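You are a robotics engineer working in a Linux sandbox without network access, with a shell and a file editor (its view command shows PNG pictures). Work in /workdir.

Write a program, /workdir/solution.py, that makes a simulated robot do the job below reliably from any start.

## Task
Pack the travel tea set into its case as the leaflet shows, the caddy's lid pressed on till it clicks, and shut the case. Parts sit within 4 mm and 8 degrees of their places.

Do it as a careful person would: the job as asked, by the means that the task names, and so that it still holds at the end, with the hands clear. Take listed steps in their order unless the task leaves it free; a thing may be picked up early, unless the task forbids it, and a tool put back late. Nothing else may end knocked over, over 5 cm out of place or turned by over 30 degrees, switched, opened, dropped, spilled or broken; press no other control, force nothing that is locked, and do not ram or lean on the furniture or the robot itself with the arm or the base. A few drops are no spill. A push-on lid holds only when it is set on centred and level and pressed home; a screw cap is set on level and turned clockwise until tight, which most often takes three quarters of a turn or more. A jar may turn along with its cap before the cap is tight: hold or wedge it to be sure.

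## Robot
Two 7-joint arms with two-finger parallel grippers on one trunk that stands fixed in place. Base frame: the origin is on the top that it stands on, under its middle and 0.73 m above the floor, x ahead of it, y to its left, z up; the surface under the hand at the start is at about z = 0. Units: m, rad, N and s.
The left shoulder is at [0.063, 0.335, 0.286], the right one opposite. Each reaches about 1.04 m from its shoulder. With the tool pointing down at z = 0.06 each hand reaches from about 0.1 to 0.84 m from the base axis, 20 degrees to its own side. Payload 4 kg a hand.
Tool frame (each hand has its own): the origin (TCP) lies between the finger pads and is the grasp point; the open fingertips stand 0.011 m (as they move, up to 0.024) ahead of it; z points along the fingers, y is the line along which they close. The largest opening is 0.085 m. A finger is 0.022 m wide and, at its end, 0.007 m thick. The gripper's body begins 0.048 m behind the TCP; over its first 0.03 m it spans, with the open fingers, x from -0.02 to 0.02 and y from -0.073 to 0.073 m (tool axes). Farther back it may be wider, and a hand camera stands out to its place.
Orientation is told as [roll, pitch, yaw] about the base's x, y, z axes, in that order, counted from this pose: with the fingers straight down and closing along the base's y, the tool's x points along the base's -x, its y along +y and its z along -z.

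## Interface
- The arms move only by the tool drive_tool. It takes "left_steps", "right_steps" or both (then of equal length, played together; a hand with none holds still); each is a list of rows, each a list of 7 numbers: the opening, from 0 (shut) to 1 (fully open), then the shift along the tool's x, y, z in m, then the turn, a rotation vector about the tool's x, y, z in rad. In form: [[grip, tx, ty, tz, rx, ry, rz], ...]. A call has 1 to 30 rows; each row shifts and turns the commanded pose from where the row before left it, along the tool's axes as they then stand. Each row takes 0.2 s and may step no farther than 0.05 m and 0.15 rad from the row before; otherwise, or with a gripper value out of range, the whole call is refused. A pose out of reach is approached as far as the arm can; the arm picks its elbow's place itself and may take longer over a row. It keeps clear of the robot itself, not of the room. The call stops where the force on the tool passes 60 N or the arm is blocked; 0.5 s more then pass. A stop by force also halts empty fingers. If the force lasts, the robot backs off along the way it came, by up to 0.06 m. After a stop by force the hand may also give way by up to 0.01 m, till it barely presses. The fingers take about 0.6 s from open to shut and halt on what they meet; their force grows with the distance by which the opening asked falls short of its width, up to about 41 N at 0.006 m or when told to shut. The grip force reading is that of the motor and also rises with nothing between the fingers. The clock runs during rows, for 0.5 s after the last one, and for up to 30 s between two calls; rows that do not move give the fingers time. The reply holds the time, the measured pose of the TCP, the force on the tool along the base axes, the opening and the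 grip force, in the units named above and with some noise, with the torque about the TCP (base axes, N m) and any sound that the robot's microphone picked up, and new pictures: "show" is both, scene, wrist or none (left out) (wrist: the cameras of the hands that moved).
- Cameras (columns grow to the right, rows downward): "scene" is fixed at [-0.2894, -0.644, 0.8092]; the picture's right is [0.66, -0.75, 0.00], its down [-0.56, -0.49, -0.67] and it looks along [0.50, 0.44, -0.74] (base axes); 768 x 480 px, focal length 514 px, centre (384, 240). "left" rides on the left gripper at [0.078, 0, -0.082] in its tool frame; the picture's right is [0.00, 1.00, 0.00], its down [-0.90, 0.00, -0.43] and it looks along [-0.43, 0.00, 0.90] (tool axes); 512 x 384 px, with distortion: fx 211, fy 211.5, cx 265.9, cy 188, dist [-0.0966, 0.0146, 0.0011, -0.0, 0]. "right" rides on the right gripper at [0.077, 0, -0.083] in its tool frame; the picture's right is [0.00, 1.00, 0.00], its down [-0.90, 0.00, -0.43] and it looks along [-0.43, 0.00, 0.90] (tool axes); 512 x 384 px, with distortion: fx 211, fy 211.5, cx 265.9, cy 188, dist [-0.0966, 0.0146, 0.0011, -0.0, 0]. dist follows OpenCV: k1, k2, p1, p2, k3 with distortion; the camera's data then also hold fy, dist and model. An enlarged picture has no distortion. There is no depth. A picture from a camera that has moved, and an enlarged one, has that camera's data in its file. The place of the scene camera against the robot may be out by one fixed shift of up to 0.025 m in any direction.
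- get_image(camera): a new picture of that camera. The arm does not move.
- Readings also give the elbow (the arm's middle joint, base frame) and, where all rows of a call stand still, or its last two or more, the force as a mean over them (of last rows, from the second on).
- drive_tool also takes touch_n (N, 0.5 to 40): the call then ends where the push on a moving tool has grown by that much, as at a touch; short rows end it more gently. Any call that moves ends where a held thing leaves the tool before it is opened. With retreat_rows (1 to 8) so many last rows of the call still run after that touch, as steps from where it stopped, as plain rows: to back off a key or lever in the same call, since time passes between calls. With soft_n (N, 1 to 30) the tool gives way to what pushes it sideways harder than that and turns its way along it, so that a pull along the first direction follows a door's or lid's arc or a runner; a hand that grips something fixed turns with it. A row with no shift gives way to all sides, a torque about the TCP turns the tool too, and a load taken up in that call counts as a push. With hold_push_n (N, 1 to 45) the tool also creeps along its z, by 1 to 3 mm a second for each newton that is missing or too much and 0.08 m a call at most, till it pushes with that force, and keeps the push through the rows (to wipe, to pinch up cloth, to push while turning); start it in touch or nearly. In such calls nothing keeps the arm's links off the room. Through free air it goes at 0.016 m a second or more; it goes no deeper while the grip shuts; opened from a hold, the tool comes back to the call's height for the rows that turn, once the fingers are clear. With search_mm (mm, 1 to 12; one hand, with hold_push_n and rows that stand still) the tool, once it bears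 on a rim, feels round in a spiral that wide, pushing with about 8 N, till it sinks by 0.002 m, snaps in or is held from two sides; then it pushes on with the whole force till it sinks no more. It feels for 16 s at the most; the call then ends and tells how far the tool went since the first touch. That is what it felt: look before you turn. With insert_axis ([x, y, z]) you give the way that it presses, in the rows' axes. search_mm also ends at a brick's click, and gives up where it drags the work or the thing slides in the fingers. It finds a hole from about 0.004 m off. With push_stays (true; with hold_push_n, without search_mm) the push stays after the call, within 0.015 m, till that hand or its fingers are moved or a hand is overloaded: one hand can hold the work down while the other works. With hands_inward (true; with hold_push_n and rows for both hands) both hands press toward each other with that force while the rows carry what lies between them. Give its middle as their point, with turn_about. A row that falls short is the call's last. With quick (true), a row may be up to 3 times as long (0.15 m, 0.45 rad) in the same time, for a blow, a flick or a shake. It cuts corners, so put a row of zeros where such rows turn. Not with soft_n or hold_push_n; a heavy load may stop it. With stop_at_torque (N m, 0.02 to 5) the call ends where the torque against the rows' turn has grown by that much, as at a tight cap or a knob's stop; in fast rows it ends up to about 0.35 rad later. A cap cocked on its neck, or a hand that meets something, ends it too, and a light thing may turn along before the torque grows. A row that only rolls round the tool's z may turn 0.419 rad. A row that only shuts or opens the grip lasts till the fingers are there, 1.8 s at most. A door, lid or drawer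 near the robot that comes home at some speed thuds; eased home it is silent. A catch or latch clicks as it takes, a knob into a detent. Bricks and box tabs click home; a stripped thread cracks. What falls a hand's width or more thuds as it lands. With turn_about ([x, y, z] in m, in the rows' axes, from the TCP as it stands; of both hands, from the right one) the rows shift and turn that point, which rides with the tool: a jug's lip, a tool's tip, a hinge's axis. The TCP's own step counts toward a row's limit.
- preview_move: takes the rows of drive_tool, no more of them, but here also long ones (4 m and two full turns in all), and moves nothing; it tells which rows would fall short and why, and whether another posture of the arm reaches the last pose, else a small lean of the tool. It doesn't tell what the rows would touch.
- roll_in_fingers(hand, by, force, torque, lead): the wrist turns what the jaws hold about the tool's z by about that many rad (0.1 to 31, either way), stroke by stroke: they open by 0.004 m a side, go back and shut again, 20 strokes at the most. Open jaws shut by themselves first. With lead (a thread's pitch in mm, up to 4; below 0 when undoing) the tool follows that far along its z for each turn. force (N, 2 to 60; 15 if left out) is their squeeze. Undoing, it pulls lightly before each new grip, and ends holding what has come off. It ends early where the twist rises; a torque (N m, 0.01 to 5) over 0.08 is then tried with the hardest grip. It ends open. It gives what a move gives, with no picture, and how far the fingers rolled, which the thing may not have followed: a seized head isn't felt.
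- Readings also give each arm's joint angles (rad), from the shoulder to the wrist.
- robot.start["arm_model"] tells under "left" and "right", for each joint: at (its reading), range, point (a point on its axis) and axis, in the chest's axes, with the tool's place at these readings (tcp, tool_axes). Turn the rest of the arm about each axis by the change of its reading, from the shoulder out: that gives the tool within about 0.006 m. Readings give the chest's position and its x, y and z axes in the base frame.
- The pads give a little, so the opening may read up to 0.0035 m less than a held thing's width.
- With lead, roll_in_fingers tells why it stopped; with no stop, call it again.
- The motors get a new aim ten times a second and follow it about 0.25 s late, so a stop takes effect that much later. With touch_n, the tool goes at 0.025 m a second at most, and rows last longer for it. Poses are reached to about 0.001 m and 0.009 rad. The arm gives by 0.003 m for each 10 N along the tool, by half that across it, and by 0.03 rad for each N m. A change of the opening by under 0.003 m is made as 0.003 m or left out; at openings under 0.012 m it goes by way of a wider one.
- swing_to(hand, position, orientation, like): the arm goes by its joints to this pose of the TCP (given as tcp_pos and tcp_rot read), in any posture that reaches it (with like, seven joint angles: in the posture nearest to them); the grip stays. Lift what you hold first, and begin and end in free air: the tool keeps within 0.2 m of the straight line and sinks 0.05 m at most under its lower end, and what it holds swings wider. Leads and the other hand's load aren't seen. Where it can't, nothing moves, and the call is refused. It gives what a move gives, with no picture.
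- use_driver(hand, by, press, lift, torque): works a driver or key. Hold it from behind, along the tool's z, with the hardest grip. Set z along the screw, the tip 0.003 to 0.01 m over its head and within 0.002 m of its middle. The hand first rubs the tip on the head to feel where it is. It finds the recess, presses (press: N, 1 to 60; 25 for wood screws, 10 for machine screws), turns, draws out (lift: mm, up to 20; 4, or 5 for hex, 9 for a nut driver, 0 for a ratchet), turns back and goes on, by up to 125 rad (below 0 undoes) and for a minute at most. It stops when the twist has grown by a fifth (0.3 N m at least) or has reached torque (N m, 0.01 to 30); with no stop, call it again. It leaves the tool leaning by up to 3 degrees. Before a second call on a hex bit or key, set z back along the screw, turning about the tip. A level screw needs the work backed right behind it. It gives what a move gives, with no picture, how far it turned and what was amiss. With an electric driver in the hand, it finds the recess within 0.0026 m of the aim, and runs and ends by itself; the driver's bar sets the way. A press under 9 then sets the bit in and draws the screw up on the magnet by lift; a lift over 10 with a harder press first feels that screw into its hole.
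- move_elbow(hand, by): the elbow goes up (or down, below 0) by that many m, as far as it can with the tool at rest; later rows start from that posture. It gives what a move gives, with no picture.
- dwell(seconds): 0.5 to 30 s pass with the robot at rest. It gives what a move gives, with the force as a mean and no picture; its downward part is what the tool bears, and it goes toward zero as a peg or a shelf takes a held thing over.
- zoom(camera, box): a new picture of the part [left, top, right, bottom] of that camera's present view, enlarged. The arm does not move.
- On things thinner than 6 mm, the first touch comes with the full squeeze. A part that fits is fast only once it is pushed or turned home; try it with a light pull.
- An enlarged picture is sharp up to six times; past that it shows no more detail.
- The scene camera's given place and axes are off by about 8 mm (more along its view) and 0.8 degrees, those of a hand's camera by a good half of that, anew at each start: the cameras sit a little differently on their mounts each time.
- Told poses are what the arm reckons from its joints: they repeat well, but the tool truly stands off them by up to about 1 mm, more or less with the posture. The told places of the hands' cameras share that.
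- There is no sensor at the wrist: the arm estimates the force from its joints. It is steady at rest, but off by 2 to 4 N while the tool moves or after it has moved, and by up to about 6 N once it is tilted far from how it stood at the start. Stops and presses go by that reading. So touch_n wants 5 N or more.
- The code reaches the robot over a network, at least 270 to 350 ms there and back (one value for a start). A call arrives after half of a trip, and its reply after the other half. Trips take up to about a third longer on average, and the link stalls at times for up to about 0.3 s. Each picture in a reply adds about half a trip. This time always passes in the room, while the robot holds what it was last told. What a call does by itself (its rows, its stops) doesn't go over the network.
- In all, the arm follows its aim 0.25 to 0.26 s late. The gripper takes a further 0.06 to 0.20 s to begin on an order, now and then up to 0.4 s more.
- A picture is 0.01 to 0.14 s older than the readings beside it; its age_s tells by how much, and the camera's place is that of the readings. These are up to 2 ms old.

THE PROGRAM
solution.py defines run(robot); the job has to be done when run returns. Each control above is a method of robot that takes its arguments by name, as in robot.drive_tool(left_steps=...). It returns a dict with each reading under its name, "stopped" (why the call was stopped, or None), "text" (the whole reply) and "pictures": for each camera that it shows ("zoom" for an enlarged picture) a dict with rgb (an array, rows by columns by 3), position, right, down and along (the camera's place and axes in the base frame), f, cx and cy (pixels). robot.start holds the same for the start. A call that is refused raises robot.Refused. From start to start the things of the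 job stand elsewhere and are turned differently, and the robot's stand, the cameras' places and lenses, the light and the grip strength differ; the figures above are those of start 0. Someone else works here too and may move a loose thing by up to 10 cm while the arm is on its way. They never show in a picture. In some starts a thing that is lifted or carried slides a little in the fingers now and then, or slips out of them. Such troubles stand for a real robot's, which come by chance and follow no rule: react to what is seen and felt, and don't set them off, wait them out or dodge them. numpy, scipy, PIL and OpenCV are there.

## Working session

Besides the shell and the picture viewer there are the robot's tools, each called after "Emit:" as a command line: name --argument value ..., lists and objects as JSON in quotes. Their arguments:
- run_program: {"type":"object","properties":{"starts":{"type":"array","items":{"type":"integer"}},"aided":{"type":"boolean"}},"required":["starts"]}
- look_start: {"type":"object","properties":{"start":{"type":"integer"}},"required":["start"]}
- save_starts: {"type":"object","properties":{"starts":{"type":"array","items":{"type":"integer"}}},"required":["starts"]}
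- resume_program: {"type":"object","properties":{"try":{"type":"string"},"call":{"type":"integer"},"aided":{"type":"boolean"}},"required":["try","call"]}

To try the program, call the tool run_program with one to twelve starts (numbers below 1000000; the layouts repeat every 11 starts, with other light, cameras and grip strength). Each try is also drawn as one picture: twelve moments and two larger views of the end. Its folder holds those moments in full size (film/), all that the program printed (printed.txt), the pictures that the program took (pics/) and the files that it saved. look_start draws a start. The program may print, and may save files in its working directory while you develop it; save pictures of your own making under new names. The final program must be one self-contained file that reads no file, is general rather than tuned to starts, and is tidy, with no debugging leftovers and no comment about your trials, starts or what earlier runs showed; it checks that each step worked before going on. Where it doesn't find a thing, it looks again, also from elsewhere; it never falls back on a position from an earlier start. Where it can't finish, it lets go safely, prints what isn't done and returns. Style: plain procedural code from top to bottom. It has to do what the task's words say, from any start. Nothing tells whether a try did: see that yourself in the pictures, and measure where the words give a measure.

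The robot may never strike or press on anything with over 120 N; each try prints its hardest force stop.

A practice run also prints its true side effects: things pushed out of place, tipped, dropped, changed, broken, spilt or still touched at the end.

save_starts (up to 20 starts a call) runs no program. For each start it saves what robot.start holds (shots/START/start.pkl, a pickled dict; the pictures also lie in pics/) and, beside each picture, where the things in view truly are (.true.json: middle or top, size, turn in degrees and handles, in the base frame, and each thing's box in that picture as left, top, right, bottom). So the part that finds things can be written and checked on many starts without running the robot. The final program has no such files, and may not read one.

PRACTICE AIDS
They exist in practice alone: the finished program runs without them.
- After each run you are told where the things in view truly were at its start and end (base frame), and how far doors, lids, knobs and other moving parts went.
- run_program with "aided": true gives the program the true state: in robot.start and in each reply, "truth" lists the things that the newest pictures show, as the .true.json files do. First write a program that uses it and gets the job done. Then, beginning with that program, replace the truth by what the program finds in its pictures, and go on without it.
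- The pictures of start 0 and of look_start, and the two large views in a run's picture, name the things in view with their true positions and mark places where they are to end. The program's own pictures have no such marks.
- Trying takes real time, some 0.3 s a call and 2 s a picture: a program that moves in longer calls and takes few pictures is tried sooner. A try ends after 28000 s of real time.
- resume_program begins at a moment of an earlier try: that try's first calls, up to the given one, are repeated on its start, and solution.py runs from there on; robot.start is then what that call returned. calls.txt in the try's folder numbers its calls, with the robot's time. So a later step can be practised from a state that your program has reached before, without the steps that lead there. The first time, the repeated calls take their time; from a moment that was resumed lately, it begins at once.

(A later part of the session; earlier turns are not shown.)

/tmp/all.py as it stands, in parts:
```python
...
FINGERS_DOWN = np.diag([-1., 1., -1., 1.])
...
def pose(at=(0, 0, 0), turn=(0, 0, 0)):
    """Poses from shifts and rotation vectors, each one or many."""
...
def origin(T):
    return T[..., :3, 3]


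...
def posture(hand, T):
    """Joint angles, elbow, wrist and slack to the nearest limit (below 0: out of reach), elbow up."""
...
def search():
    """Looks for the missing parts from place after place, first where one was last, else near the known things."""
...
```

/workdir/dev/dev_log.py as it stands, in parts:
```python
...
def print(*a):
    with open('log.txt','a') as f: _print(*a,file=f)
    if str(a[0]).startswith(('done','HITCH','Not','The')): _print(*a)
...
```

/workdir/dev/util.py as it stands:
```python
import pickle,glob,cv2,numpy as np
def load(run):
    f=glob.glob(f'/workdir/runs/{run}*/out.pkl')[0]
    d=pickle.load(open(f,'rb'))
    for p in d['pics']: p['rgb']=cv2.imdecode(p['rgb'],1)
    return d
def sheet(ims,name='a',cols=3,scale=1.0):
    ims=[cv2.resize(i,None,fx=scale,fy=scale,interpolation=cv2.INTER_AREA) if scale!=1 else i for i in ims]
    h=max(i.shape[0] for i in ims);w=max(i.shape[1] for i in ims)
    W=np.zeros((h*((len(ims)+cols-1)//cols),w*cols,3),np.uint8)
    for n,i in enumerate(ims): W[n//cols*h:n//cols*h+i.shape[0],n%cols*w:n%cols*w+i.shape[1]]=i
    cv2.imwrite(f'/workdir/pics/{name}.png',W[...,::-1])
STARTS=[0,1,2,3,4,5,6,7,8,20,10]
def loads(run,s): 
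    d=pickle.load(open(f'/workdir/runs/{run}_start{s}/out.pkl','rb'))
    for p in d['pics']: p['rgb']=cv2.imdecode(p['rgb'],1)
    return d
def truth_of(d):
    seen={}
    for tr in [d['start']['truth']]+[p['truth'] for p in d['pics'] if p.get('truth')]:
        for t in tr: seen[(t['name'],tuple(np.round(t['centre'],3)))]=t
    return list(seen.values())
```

View /workdir/pics/a.png

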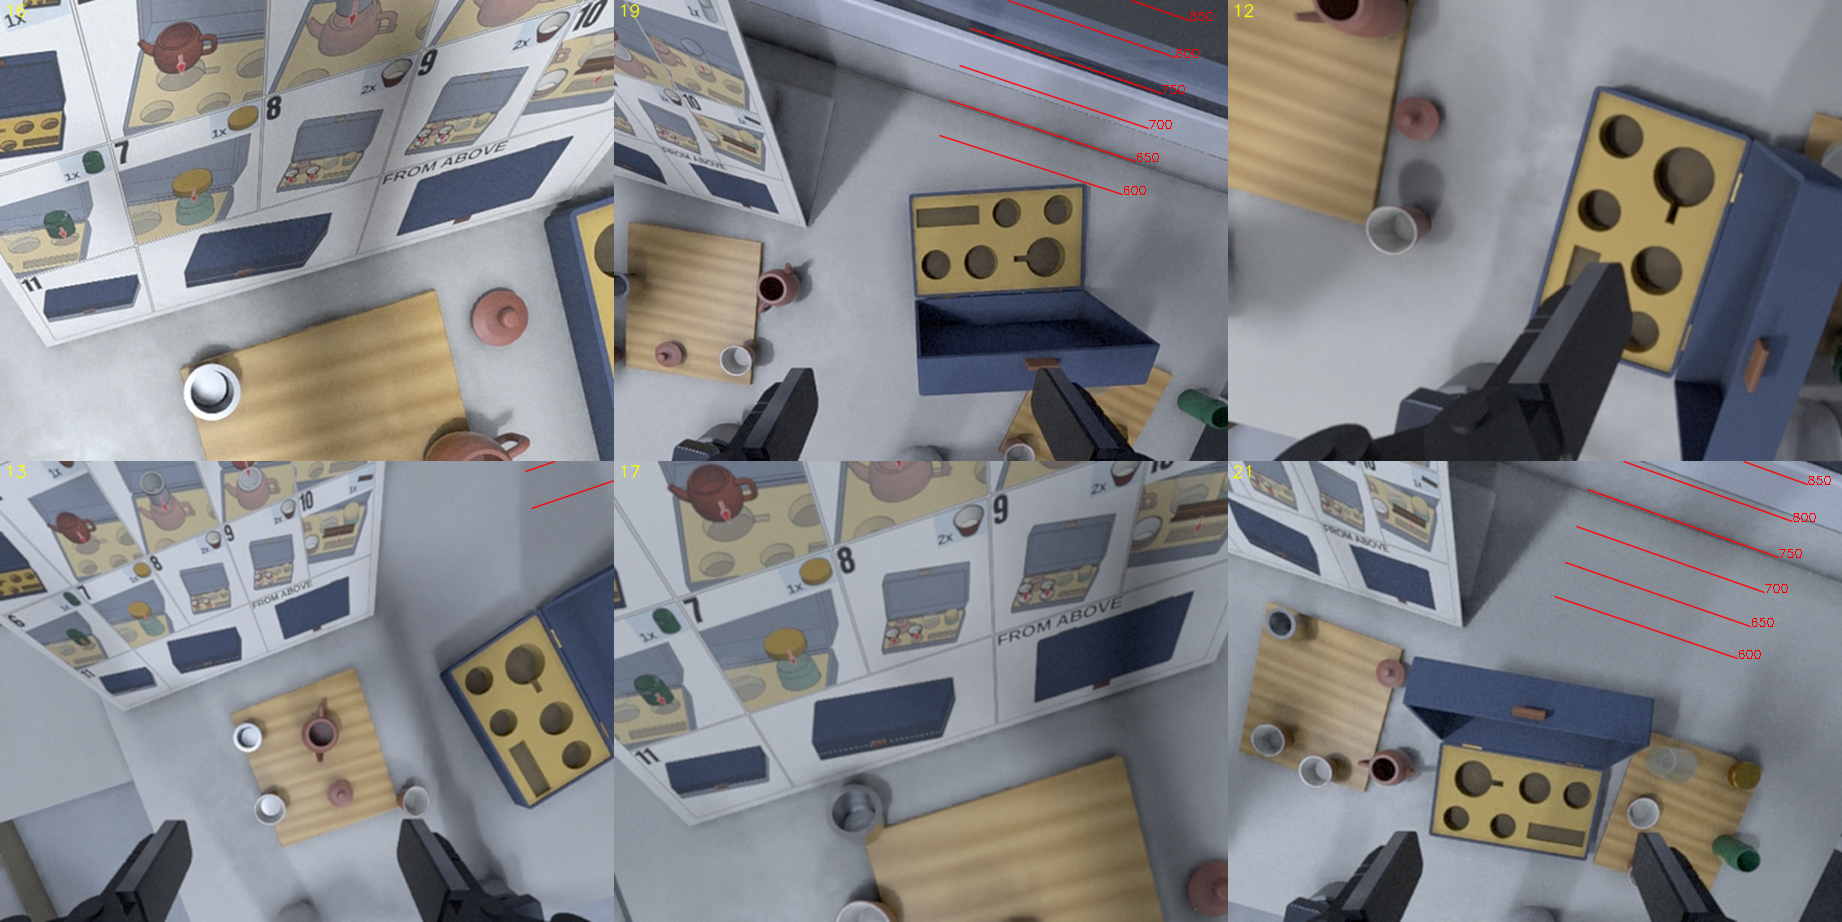

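```bash
cd /workdir/dev; cat > jh.py <<'P'
from lib import *
import re
def hist(run,s):
    out=[]
    for b in open(f'/workdir/runs/{run}_start{s}/texts.txt').read().split('\n#'):
        m=re.search(r'(left|right)_tcp_pos: (.*)\n\w+_tcp_rot: (.*)',b)
        if not m: continue
        g=lambda k: np.array(json.loads(re.search(k+r': (.*)',b).group(1)))
        T=pose(1000*g('_tcp_pos'),Rotation.from_euler('xyz',g('_tcp_rot')).as_rotvec())@FINGERS_DOWN
        out.append((b.split('\n')[0].lstrip('#')[:44],m.group(1),T,g('_joint angles'),1000*g('_elbow'),b))
    return out
if __name__=='__main__':
    run,s,a,b=sys.argv[1:5]
    for t,h,T,q,e,_ in hist(run,s):
        if int(a)<=int(t.split()[0])<=int(b):
            j,el,w,sl=posture(h,T);print(t.ljust(44),h[0],origin(T).round(),'w',w.round(),'q',q,'nom',j[[0,1,4,5,6]],'de',norm(e-el).round())
P
python jh.py 019 17 1 116 | grep " l " | cut -c1-4,14-200; python jh.py 019 16 225 225;python jh.py 019 16 233 233; python jh.py 019 19 467 467; python jh.py 019 31 1 1; grep -h "tcp" ../runs/019_start31/texts.txt
```

```text
3 dr{"left_steps": 2}               l [544.   1. 320.] w [544.   1. 629.] q [ 0.49  0.72 -0.28  0.79  0.18  1.65  2.45] nom [0.6  0.7  0.   1.64 2.54] de 35.0
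4 dr{"left_steps": 16}              l [424. 294. 344.] w [424. 293. 654.] q [ 0.15  0.13  0.07  1.6  -0.01  1.41  1.39] nom [0.1  0.13 0.   1.42 1.37] de 3.0
5 dr{"left_steps": 17}              l [245. 563. 371.] w [245. 564. 681.] q [-0.35 -0.06  0.53  1.7   0.03  1.49  0.5 ] nom [-0.9  -0.04 -0.    1.49  0.53] de 17.0
6 dr{"left_steps": 6}               l [265. 650. 380.] w [265. 649. 690.] q [-0.47  0.17  0.66  1.47 -0.1   1.54  0.12] nom [-1.    0.15  0.    1.53 -0.  ] de 32.0
7 dr{"left_steps": 1}               l [266. 649. 380.] w [266. 649. 690.] q [-0.46  0.17  0.66  1.47 -0.1   1.54  0.12] nom [-1.    0.16  0.    1.53 -0.  ] de 32.0
8 dr{"left_steps": 10}              l [359. 343. 380.] w [292. 338. 682.] q [ 0.12 -0.2   0.12  1.82  0.04  1.3  -0.06] nom [-0.03 -0.2   0.01  1.3  -0.02] de 18.0
9 dr{"left_steps": 4}               l [357. 237. 380.] w [269. 263. 676.] q [ 0.26 -0.23 -0.04  1.86 -0.01  1.21  0.01] nom [ 0.31 -0.23  0.01  1.21 -0.01] de 1.0
13 d {"left_steps": 10}             l [314. 549. 380.] w [295. 535. 689.] q [-0.21 -0.02  0.5   1.65  0.01  1.44  0.04] nom [-0.72 -0.01 -0.01  1.44  0.05] de 8.0
14 d {"left_steps": 4}              l [265. 650. 380.] w [264. 650. 689.] q [-0.44  0.17  0.7   1.47 -0.11  1.54  0.13] nom [-1.    0.15 -0.    1.53  0.  ] de 34.0
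30 d {"left_steps": 18}             l [312. 410. 289.] w [372. 390. 592.] q [-0.03  0.06  0.17  1.89  0.1   1.38  1.13] nom [-0.19  0.06  0.1   1.39  1.11] de 2.0
31 d {"left_steps": 16}             l [298.  88. 211.] w [253. -20. 498.] q [ 0.77  0.38 -0.4   1.83  0.45  1.27  1.26] nom [1.07 0.35 0.32 1.22 1.4 ] de 51.0
32 d {"left_steps": 15}             l [ 241. -173.  135.] w [ 93. -99. 397.] q [ 1.1   0.67 -0.59  1.86  1.27  0.89  1.76] nom [1.49 0.57 0.95 0.6  1.98] de 107.0
34 d {"left_steps": 28}             l [287. -78. 145.] w [281.  61. 421.] q [ 0.43  0.47 -0.6   2.1   0.01  0.25  0.46] nom [ 0.88  0.39 -0.85  0.37  1.27] de 89.0
36 d {"left_steps": 22}             l [173. 104. 350.] w [ 68. 202. 624.] q [ 0.62 -0.53 -0.38  2.14 -0.09  1.02  2.57] nom [ 1.51 -0.45  0.36  1.11  1.93] de 169.0
37 m {"hand": "left", "by": 0.3}    l [173. 104. 350.] w [ 68. 202. 624.] q [ 1.23 -0.46 -0.13  2.15  0.24  1.06  2.11] nom [ 1.51 -0.45  0.37  1.11  1.93] de 47.0
39 d {"left_steps": 11}             l [ 208. -244.  236.] w [ 209. -205.  543.] q [ 1.28  0.64 -0.03  1.19 -0.02  1.2   2.58] nom [ 1.3   0.64 -0.04  1.2   2.59] de 11.0
41 d {"left_steps": 23}             l [ 381. -155.  162.] w [ 450. -169.  463.] q [ 1.09  0.92  0.46  0.95 -0.48  1.54  0.78] nom [ 0.91  0.9  -0.15  1.48  0.6 ] de 55.0
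43 d {"left_steps": 11}             l [176. -13. 434.] w [206.  30. 739.] q [ 1.62  0.04  0.53  1.43 -0.17  1.59 -0.24] nom [ 1.12  0.05 -0.15  1.59 -0.27] de 4.0
59 d {"left_steps": 10}             l [247. 307. 435.] w [212. 234. 734.] q [ 1.42 -0.4   0.45  1.75  0.42  1.89 -0.48] nom [ 0.56 -0.32  0.27  1.75 -0.09] de 131.0
67 d {"left_steps": 14}             l [264. 650. 380.] w [263. 650. 690.] q [ 1.15 -0.64  1.38  1.48  0.63  1.75 -0.68] nom [-1.    0.15 -0.    1.53  0.01] de 226.0
68 m {"hand": "left", "by": 0.3}    l [264. 649. 381.] w [264. 648. 690.] q [ 1.68 -0.16  2.66  1.47  0.07  1.53 -0.01] nom [-1.    0.15 -0.    1.53  0.  ] de 13.0
103 l {"left_steps": 1}             l [264. 650. 380.] w [264. 648. 690.] q [ 1.67 -0.16  2.65  1.47  0.07  1.53 -0.02] nom [-1.    0.15 -0.    1.53  0.  ] de 13.0
104 l {"left_steps": 21}            l [432. 431. 218.] w [456. 479. 523.] q [ 2.04 -0.55  2.09  1.75  0.34  1.22  1.22] nom [-0.36  0.36 -0.13  1.18  1.67] de 138.0
105 l {"left_steps": 15}            l [444. 256. 118.] w [525. 236. 416.] q [ 2.66 -0.92  2.01  1.72  0.74  1.35  1.76] nom [0.2  0.62 0.01 1.1  2.44] de 214.0
106 w {"hand": "left", "by": 0.3}   l [444. 256. 118.] w [526. 236. 416.] q [ 3.01 -0.65  2.71  1.71  0.28  1.12  2.23] nom [0.2  0.62 0.01 1.1  2.44] de 67.0
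108 l {"left_steps": 4}             l [435. 260.  84.] w [516. 240. 382.] q [ 2.94 -0.72  2.61  1.78  0.4   1.04  2.12] nom [0.19 0.66 0.02 1.   2.44] de 93.0
109 l {"left_steps": 8, "touch_n":  l [426. 262.  50.] w [507. 242. 348.] q [ 2.81 -0.85  2.4   1.84  0.62  1.02  1.91] nom [0.19 0.71 0.02 0.89 2.44] de 147.0
111 l {"left_steps": 1}             l [426. 262.  50.] w [507. 242. 348.] q [ 2.81 -0.85  2.4   1.84  0.62  1.02  1.91] nom [0.19 0.71 0.02 0.89 2.44] de 147.0
112 l {"left_steps": 2}             l [426. 262.  54.] w [507. 242. 352.] q [ 2.81 -0.84  2.39  1.83  0.62  1.03  1.91] nom [0.19 0.7  0.02 0.9  2.44] de 147.0
113 l {"left_steps": 4}             l [444. 258.  89.] w [526. 237. 387.] q [ 2.8  -0.82  2.33  1.74  0.58  1.15  1.94] nom [0.2  0.66 0.02 1.03 2.44] de 148.0
114 w {"hand": "left", "by": 0.3}   l [444. 257.  89.] w [526. 237. 387.] q [ 3.   -0.71  2.69  1.74  0.33  1.06  2.19] nom [0.2  0.66 0.02 1.03 2.44] de 75.0
115 l {"left_steps": 11}            l [413.  66. 102.] w [431.  37. 409.] q [ 3.06 -1.21  1.64  1.74  1.16  1.54  1.41] nom [0.67 0.62 0.05 0.91 2.33] de 322.0
116 l {"left_steps": 1}             l [413.  67. 102.] w [430.  37. 409.] q [ 3.06 -1.21  1.64  1.74  1.16  1.54  1.41] nom [0.67 0.62 0.05 0.91 2.33] de 322.0
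225 drive_tool {"right_steps": 16}           r [ 447. -456.  110.] w [ 625. -418.  360.] q [-0.07  0.88  0.16  1.36  0.12  1.49  0.11] nom [-0.15  0.88  0.21  1.5   0.01] de 22.0
233 drive_tool {"right_steps": 8}            r [ 405. -532.  116.] w [ 606. -590.  344.] q [-0.3   0.98  0.3   1.22 -0.06  1.69  0.04] nom [-0.44  0.97  0.11  1.7  -0.13] de 45.0
467 drive_tool {"right_steps": 30, "touch_n" r [ 522. -312.  158.] w [ 623. -276.  449.] q [ 0.05  0.75 -0.08  1.3   0.13  1.44  0.18] nom [0.09 0.75 0.08 1.44 0.21] de 17.0
1 drive_tool {"right_steps": 3}              r [ 439. -320.  320.] w [ 438. -320.  630.] q [-0.89  0.7  -1.67  1.6   0.69  1.61  2.37] nom [0.03 0.17 0.   1.34 3.11] de 248.0
right_tcp_pos: [0.4389, -0.3205, 0.3204]
right_tcp_rot: [0.0, -0.002, -0.002]
```

```bash
cd /workdir; grep -B12 -m1 HITCH runs/019_start11/log.txt | cut -c1-150; echo; grep -B8 -A12 -m1 HITCH runs/019_start13/log.txt | cut -c1-150; grep -A14 "^#111 " runs/019_start13/texts.txt | grep -v "elbow\|moment\|allow\|time_s" | cut -c1-250; for s in 12 21 19; do echo == $s; grep "scoop" runs/019_start$s/log.txt | grep -v "found\|VIEW" | head -n 17 | cut -c1-130; done; grep -h "LOWER.*caddy lid\|SEATED caddy lid\|FETCH caddy lid" runs/019*/log.txt | cut -c1-110
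```

```text
SEATED caddy [-0.2 -0.2 -0.6] [ 0.3 -0.3  0. ]
FETCH caddy lid right 4.5 17
   again caddy lid #237 pic [80] [-0.9  0.3  0.9] [-2.7 -2.7 -0. ] score 0.87 shown 1.00
   measure caddy lid #240 pic [81] [-0.4  0.3 -0.6] [-0.3  0.3  0.1] score 0.88 shown 1.00
   load caddy lid #245 pic [82] [ 0.7 -0.4  0.1] [0.3 0.  0.7] score 0.84 shown 1.00
   case case #246 pic [82, 83] [-0.3 -0.2 -0. ] [-0.1 -0.2  0. ] score 0.81 shown 0.49
   measure caddy #246 pic [82] [1.  0.2 0. ] [-0.1  0.1  0. ] score 0.82 shown 0.51
   bias [-0.9  0.5 -1.6] [-0.  -0.4 -0. ]
LOWER #252 caddy lid drop 0.0 left 3.7 False [0.  0.6 3.7] [-0.7 -0.9 10.2]
LOWER #254 caddy lid drop 0.0 left 3.4 False [0.1 0.5 3.4] [-0.5 -0.6  9.4]
   measure caddy lid #258 pic [84] [ 0.9 -0.9  4.8] [-9.1 -5.5  0.2] score 0.85 shown 0.90
SEATED caddy lid [ 0.7 -0.2  4.8] [-9.1 -5.5  0. ]
HITCH #258 the caddy lid does not seem to sit in its place

   case case #88 pic [41, 42] [-0.3 -0.   0.3] [ 0.1 -0.  -0.1] score 0.84 shown 0.56
   bias [ 0.1  0.2 -1.5] [ 0.1 -0.1 -0.1]
LOWER #94 pot drop 0.0 left 0.7 False [-0.7 -0.5  0.7] [-0.1  0.8 -1.2]
   measure pot #98 pic [43] [ 0.5  0.1 -0.3] [-0.1  0.2 -0.5] score 0.91 shown 0.89
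SEATED pot [ 0.5  0.1 -0.3] [-0.1  0.2 -0.5]
FETCH infuser left 5.1 0
   again infuser #104 pic [44] [-0.2  0.4  0.7] [ 0.1 -0.1 -0. ] score 0.87 shown 1.00
   measure infuser #107 pic [45] [ 0.2 -0.1  0. ] [-0.1  0.   0.1] score 0.92 shown 1.00
HITCH #111 a part slipped out of the fingers
VIEW left [461. 112. 352.] [440.  80.  30.] 60 ['infuser']
   found? infuser #114 pic [47] [513.7 135.3  34.4] [  -3.9 -129.5   -5.7] score 0.46 shown 0.60
   found? pitcher #115 pic [48] [520.8  97.3  34.3] [55.1 57.8 79.2] score 0.60 shown 0.49
   found? pitcher #116 pic [49] [518.6  87.9  26.8] [ 96.9  20.6 132.2] score 0.58 shown 0.48
   found? infuser #117 pic [50] [514.8 174.9  26.1] [   1.8 -107.3    2.7] score 0.37 shown 0.44
   found? infuser #118 pic [51] [276.1  81.8  43.6] [173.1  -0.6   1.7] score 0.43 shown 0.41
   found? infuser #119 pic [52] [490.4 102.1   7.4] [-2.5 72.9  1.4] score 0.48 shown 0.40
   found? pitcher #120 pic [53] [562.1 100.6  66. ] [180.   0.   0.] score 0.00 shown 0.39
VIEW left [521. 132. 282.] [520. 160.  30.] 68 ['infuser']
   found? infuser #123 pic [55] [482.7 147.6  19.3] [-3.8 89.5  0.8] score 0.61 shown 0.58
HITCH #123 there is no way to take the infuser
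HITCH #123 there is no way to take the infuser
#111 drive_tool {"left_steps": 10}
left_tcp_pos: [0.4528, 0.0783, 0.1098]
left_tcp_rot: [0.0, -0.003, 1.302]
left_wrist_force: [-0.9, 1.5, -1.2]
left_opening: 0.0
left_finger_force: 23.6
left_joint angles: [0.452, 0.609, -0.178, 1.717, 0.143, 0.827, 1.145]
stopped in row 7 (left hand): the held thing left the tool; the commanded pose is now the measured one
#112 drive_tool {"left_steps": 7}
left_tcp_pos: [0.4605, 0.1114, 0.3541]
== 12
FETCH scoop right 4.2 20
   again scoop #344 pic [92] [ 1.8 -3.5  1.4] [-8.5  0.3 -0.2] score 0.69 shown 1.00
FETCH scoop right 3.5 16
   again scoop #346 pic [93] [-1.2 -0.3  2.1] [-1.4  1.1  0. ] score 0.75 shown 1.00
   measure scoop #349 pic [94] [ 0.5 -0.2 -1. ] [-0.1 -0.4 -0. ] score 0.77 shown 1.00
   load scoop #355 pic [95] [ 0.5 -0.1 -0.2] [-0.2 -0.5 -0.4] score 0.73 shown 1.00
LOWER #362 scoop drop 0.0 left 0.9 False [-0.7  0.5  0.9] [1.3 0.  0.7]
   measure scoop #366 pic [97] [-0.1 -1.1  0.3] [-2.6  0.2 -0.2] score 0.78 shown 0.74
SEATED scoop [-0.1 -1.1  0.3] [-2.6  0.2 -0.2]
   measure scoop #374 pic [104] [-0.6  0.6  4.4] [3.5 0.1 0.2] score 0.83 shown 1.00
SEATED scoop [-0.6 -0.3  4.7] [ 0.9  0.2 -0.1]
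HITCH #374 the scoop does not seem to sit in its place
FETCH scoop left 3.9 1
   again scoop #381 pic [105] [ 1.1  0.2 -2.8] [0.9 0.5 0.1] score 0.81 shown 1.00
SEATED scoop [ 0.5 -0.1  2. ] [1.8 0.8 0. ]
   measure scoop #395 pic [112] [-0.6 -0.3 -0.7] [-1.2 -0.1 -0.3] score 0.74 shown 0.91
SEATED scoop [-0.2 -0.4  1.3] [ 0.5  0.7 -0.3]
== 21
FETCH scoop right 9.3 47
   again scoop #322 pic [91] [ 1.2 -0.3  4.2] [-1.  -0.6  0.2] score 0.77 shown 1.00
   measure scoop #325 pic [92] [ 0.6  0.3 -0.2] [ 1.1 -0.1  0. ] score 0.84 shown 1.00
   load scoop #330 pic [93] [ 0.7 -0.5  0.3] [-0.7  0.2  0.6] score 0.75 shown 1.00
LOWER #337 scoop drop 1.0 left 2.5 False [0.2 0.4 3.5] [0.7 2.7 4.5]
   measure scoop #341 pic [95] [-1.3  0.3  2.9] [-0.4  3.6 -0.6] score 0.76 shown 0.85
SEATED scoop [-1.3  0.3  2.9] [-0.4  3.6 -0.6]
   measure scoop #352 pic [102] [-0.  -0.1  1.1] [0.1 0.5 0.1] score 0.79 shown 0.95
SEATED scoop [-1.2  0.1  4.1] [-0.3  4.1 -0.5]
HITCH #352 the scoop does not seem to sit in its place
FETCH scoop left 3.6 4
   again scoop #355 pic [103] [-1.4  0.8  1.9] [ 0.1  1.2 -0.3] score 0.57 shown 1.00
SEATED scoop [-2.5  1.   6.1] [-0.2  5.3 -0.8]
   measure scoop #358 pic [104] [ 0.6  0.1 -2. ] [ 0.2 -1.5 -0. ] score 0.75 shown 0.94
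   load scoop #364 pic [105] [ 0.2  0.1 -0.9] [-0.4 -0.5  0.6] score 0.77 shown 0.94
LOWER #371 scoop drop 0.0 left 0.6 False [-0.2  0.3  0.6] [-1.5  0.5  0.9]
   measure scoop #375 pic [107] [-0.7 -0.1  1. ] [-0.2 -1.2  0.3] score 0.75 shown 0.84
== 19
FETCH scoop right 3.5 2
   again scoop #398 pic [119] [ 0.6 -1.7  2.3] [3.2 1.9 0.6] score 0.81 shown 1.00
   measure scoop #401 pic [120] [ 0.4 -1.1 -1.4] [-0.8 -0.8  0.2] score 0.79 shown 1.00
   load scoop #408 pic [121] [-1.  -0.7  0.1] [-0.7 -0.2 -0.7] score 0.78 shown 0.96
LOWER #415 scoop drop 0.0 left 3.3 False [ 0.5 -0.1  3.3] [-1.4 -1.1  5.6]
   measure scoop #419 pic [123] [1.1 0.5 5.3] [ 0.1 -2.9 -0.3] score 0.80 shown 0.94
SEATED scoop [1.1 0.5 5.3] [ 0.1 -2.9 -0.3]
HITCH #419 the scoop does not seem to sit in its place
FETCH scoop right 3.1 3
   again scoop #422 pic [124] [ 0.8  0.2 -2.7] [-0.4 -2.2  0. ] score 0.67 shown 1.00
SEATED scoop [2.  0.6 2.6] [-0.2 -5.1 -0.2]
   measure scoop #430 pic [131] [-0.   0.1  2.3] [ 1.4  0.3 -0.1] score 0.78 shown 0.96
SEATED scoop [1.8 0.8 4.9] [ 1.2 -4.8 -0.3]
HITCH #430 the scoop does not seem to sit in its place
FETCH scoop right 3.3 5
   again scoop #432 pic [132] [-0.4 -0.3 -0.4] [-1.5  1.4  0.1] score 0.70 shown 1.00
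SEATED scoop [1.5 0.5 4.4] [-0.3 -3.4 -0.3]
FETCH caddy lid right 4.5 17
LOWER #252 caddy lid drop 0.0 left 3.7 False [0.  0.6 3.7] [-0.7 -0.9 10.2]
LOWER #254 caddy lid drop 0.0 left 3.4 False [0.1 0.5 3.4] [-0.5 -0.6  9.4]
SEATED caddy lid [ 0.7 -0.2  4.8] [-9.1 -5.5  0. ]
FETCH caddy lid right 4.3 8
LOWER #234 caddy lid drop 0.0 left 1.5 False [0.5 0.6 1.5] [0.8 0.1 6.5]
SEATED caddy lid [ 1.  -0.7  1.3] [-0.7 -1.1  0. ]
SEATED caddy lid [ 1.  -0.2  0.6] [-0.9 -1.9 -0. ]
SEATED caddy lid [ 1.2 -0.6  0.7] [-1.4 -1.   0. ]
FETCH caddy lid right 2.9 10
LOWER #222 caddy lid drop 0.0 left 1.0 False [0.9 0.  1. ] [-1.5 -0.5  3.3]
SEATED caddy lid [0.3 1.8 0.7] [-1.4 -0.   0. ]
SEATED caddy lid [-0.3  1.3 -0.3] [-0.7 -0.4  0. ]
FETCH caddy lid right 3.0 8
LOWER #229 caddy lid drop 0.0 left 2.9 False [0.8 0.  2.9] [2.1 0.  4.9]
SEATED caddy lid [ 0.4 -0.2  1.7] [-0.5 -1.   0. ]
SEATED caddy lid [ 1.1 -0.5  0.6] [-1.2 -1.3 -0. ]
FETCH caddy lid right 3.1 8
LOWER #277 caddy lid drop 0.0 left 1.8 False [-0.4  0.5  1.8] [0.1 1.3 2.9]
SEATED caddy lid [0.  0.4 0.9] [ 1.8 -0.9  0. ]
SEATED caddy lid [ 0.5 -0.5  0.4] [ 2.4 -0.   0. ]
SEATED caddy lid [ 0.3 -0.4  0.4] [ 2.7  0.2 -0. ]
SEATED caddy lid [ 0.4 -0.4  0.3] [ 2.5  0.2 -0. ]
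SEATED caddy lid [ 0.3 -0.4  0.4] [2.5 0.2 0. ]
SEATED caddy lid [ 0.5 -0.3  0.5] [2.6 0.2 0. ]
SEATED caddy lid [0.4 0.1 0.5] [ 2.8  0.2 -0. ]
FETCH caddy lid right 3.6 2
LOWER #216 caddy lid drop 0.0 left 1.0 False [0.1 0.2 1. ] [0.6 0.4 1.3]
SEATED caddy lid [ 0.4 -0.7  1.6] [-0.8  0.5  0. ]
SEATED caddy lid [ 1.1 -0.5  1. ] [-0.9 -0.4 -0. ]
SEATED caddy lid [ 1.1 -0.4  1.2] [-0.5 -0.2  0. ]
```

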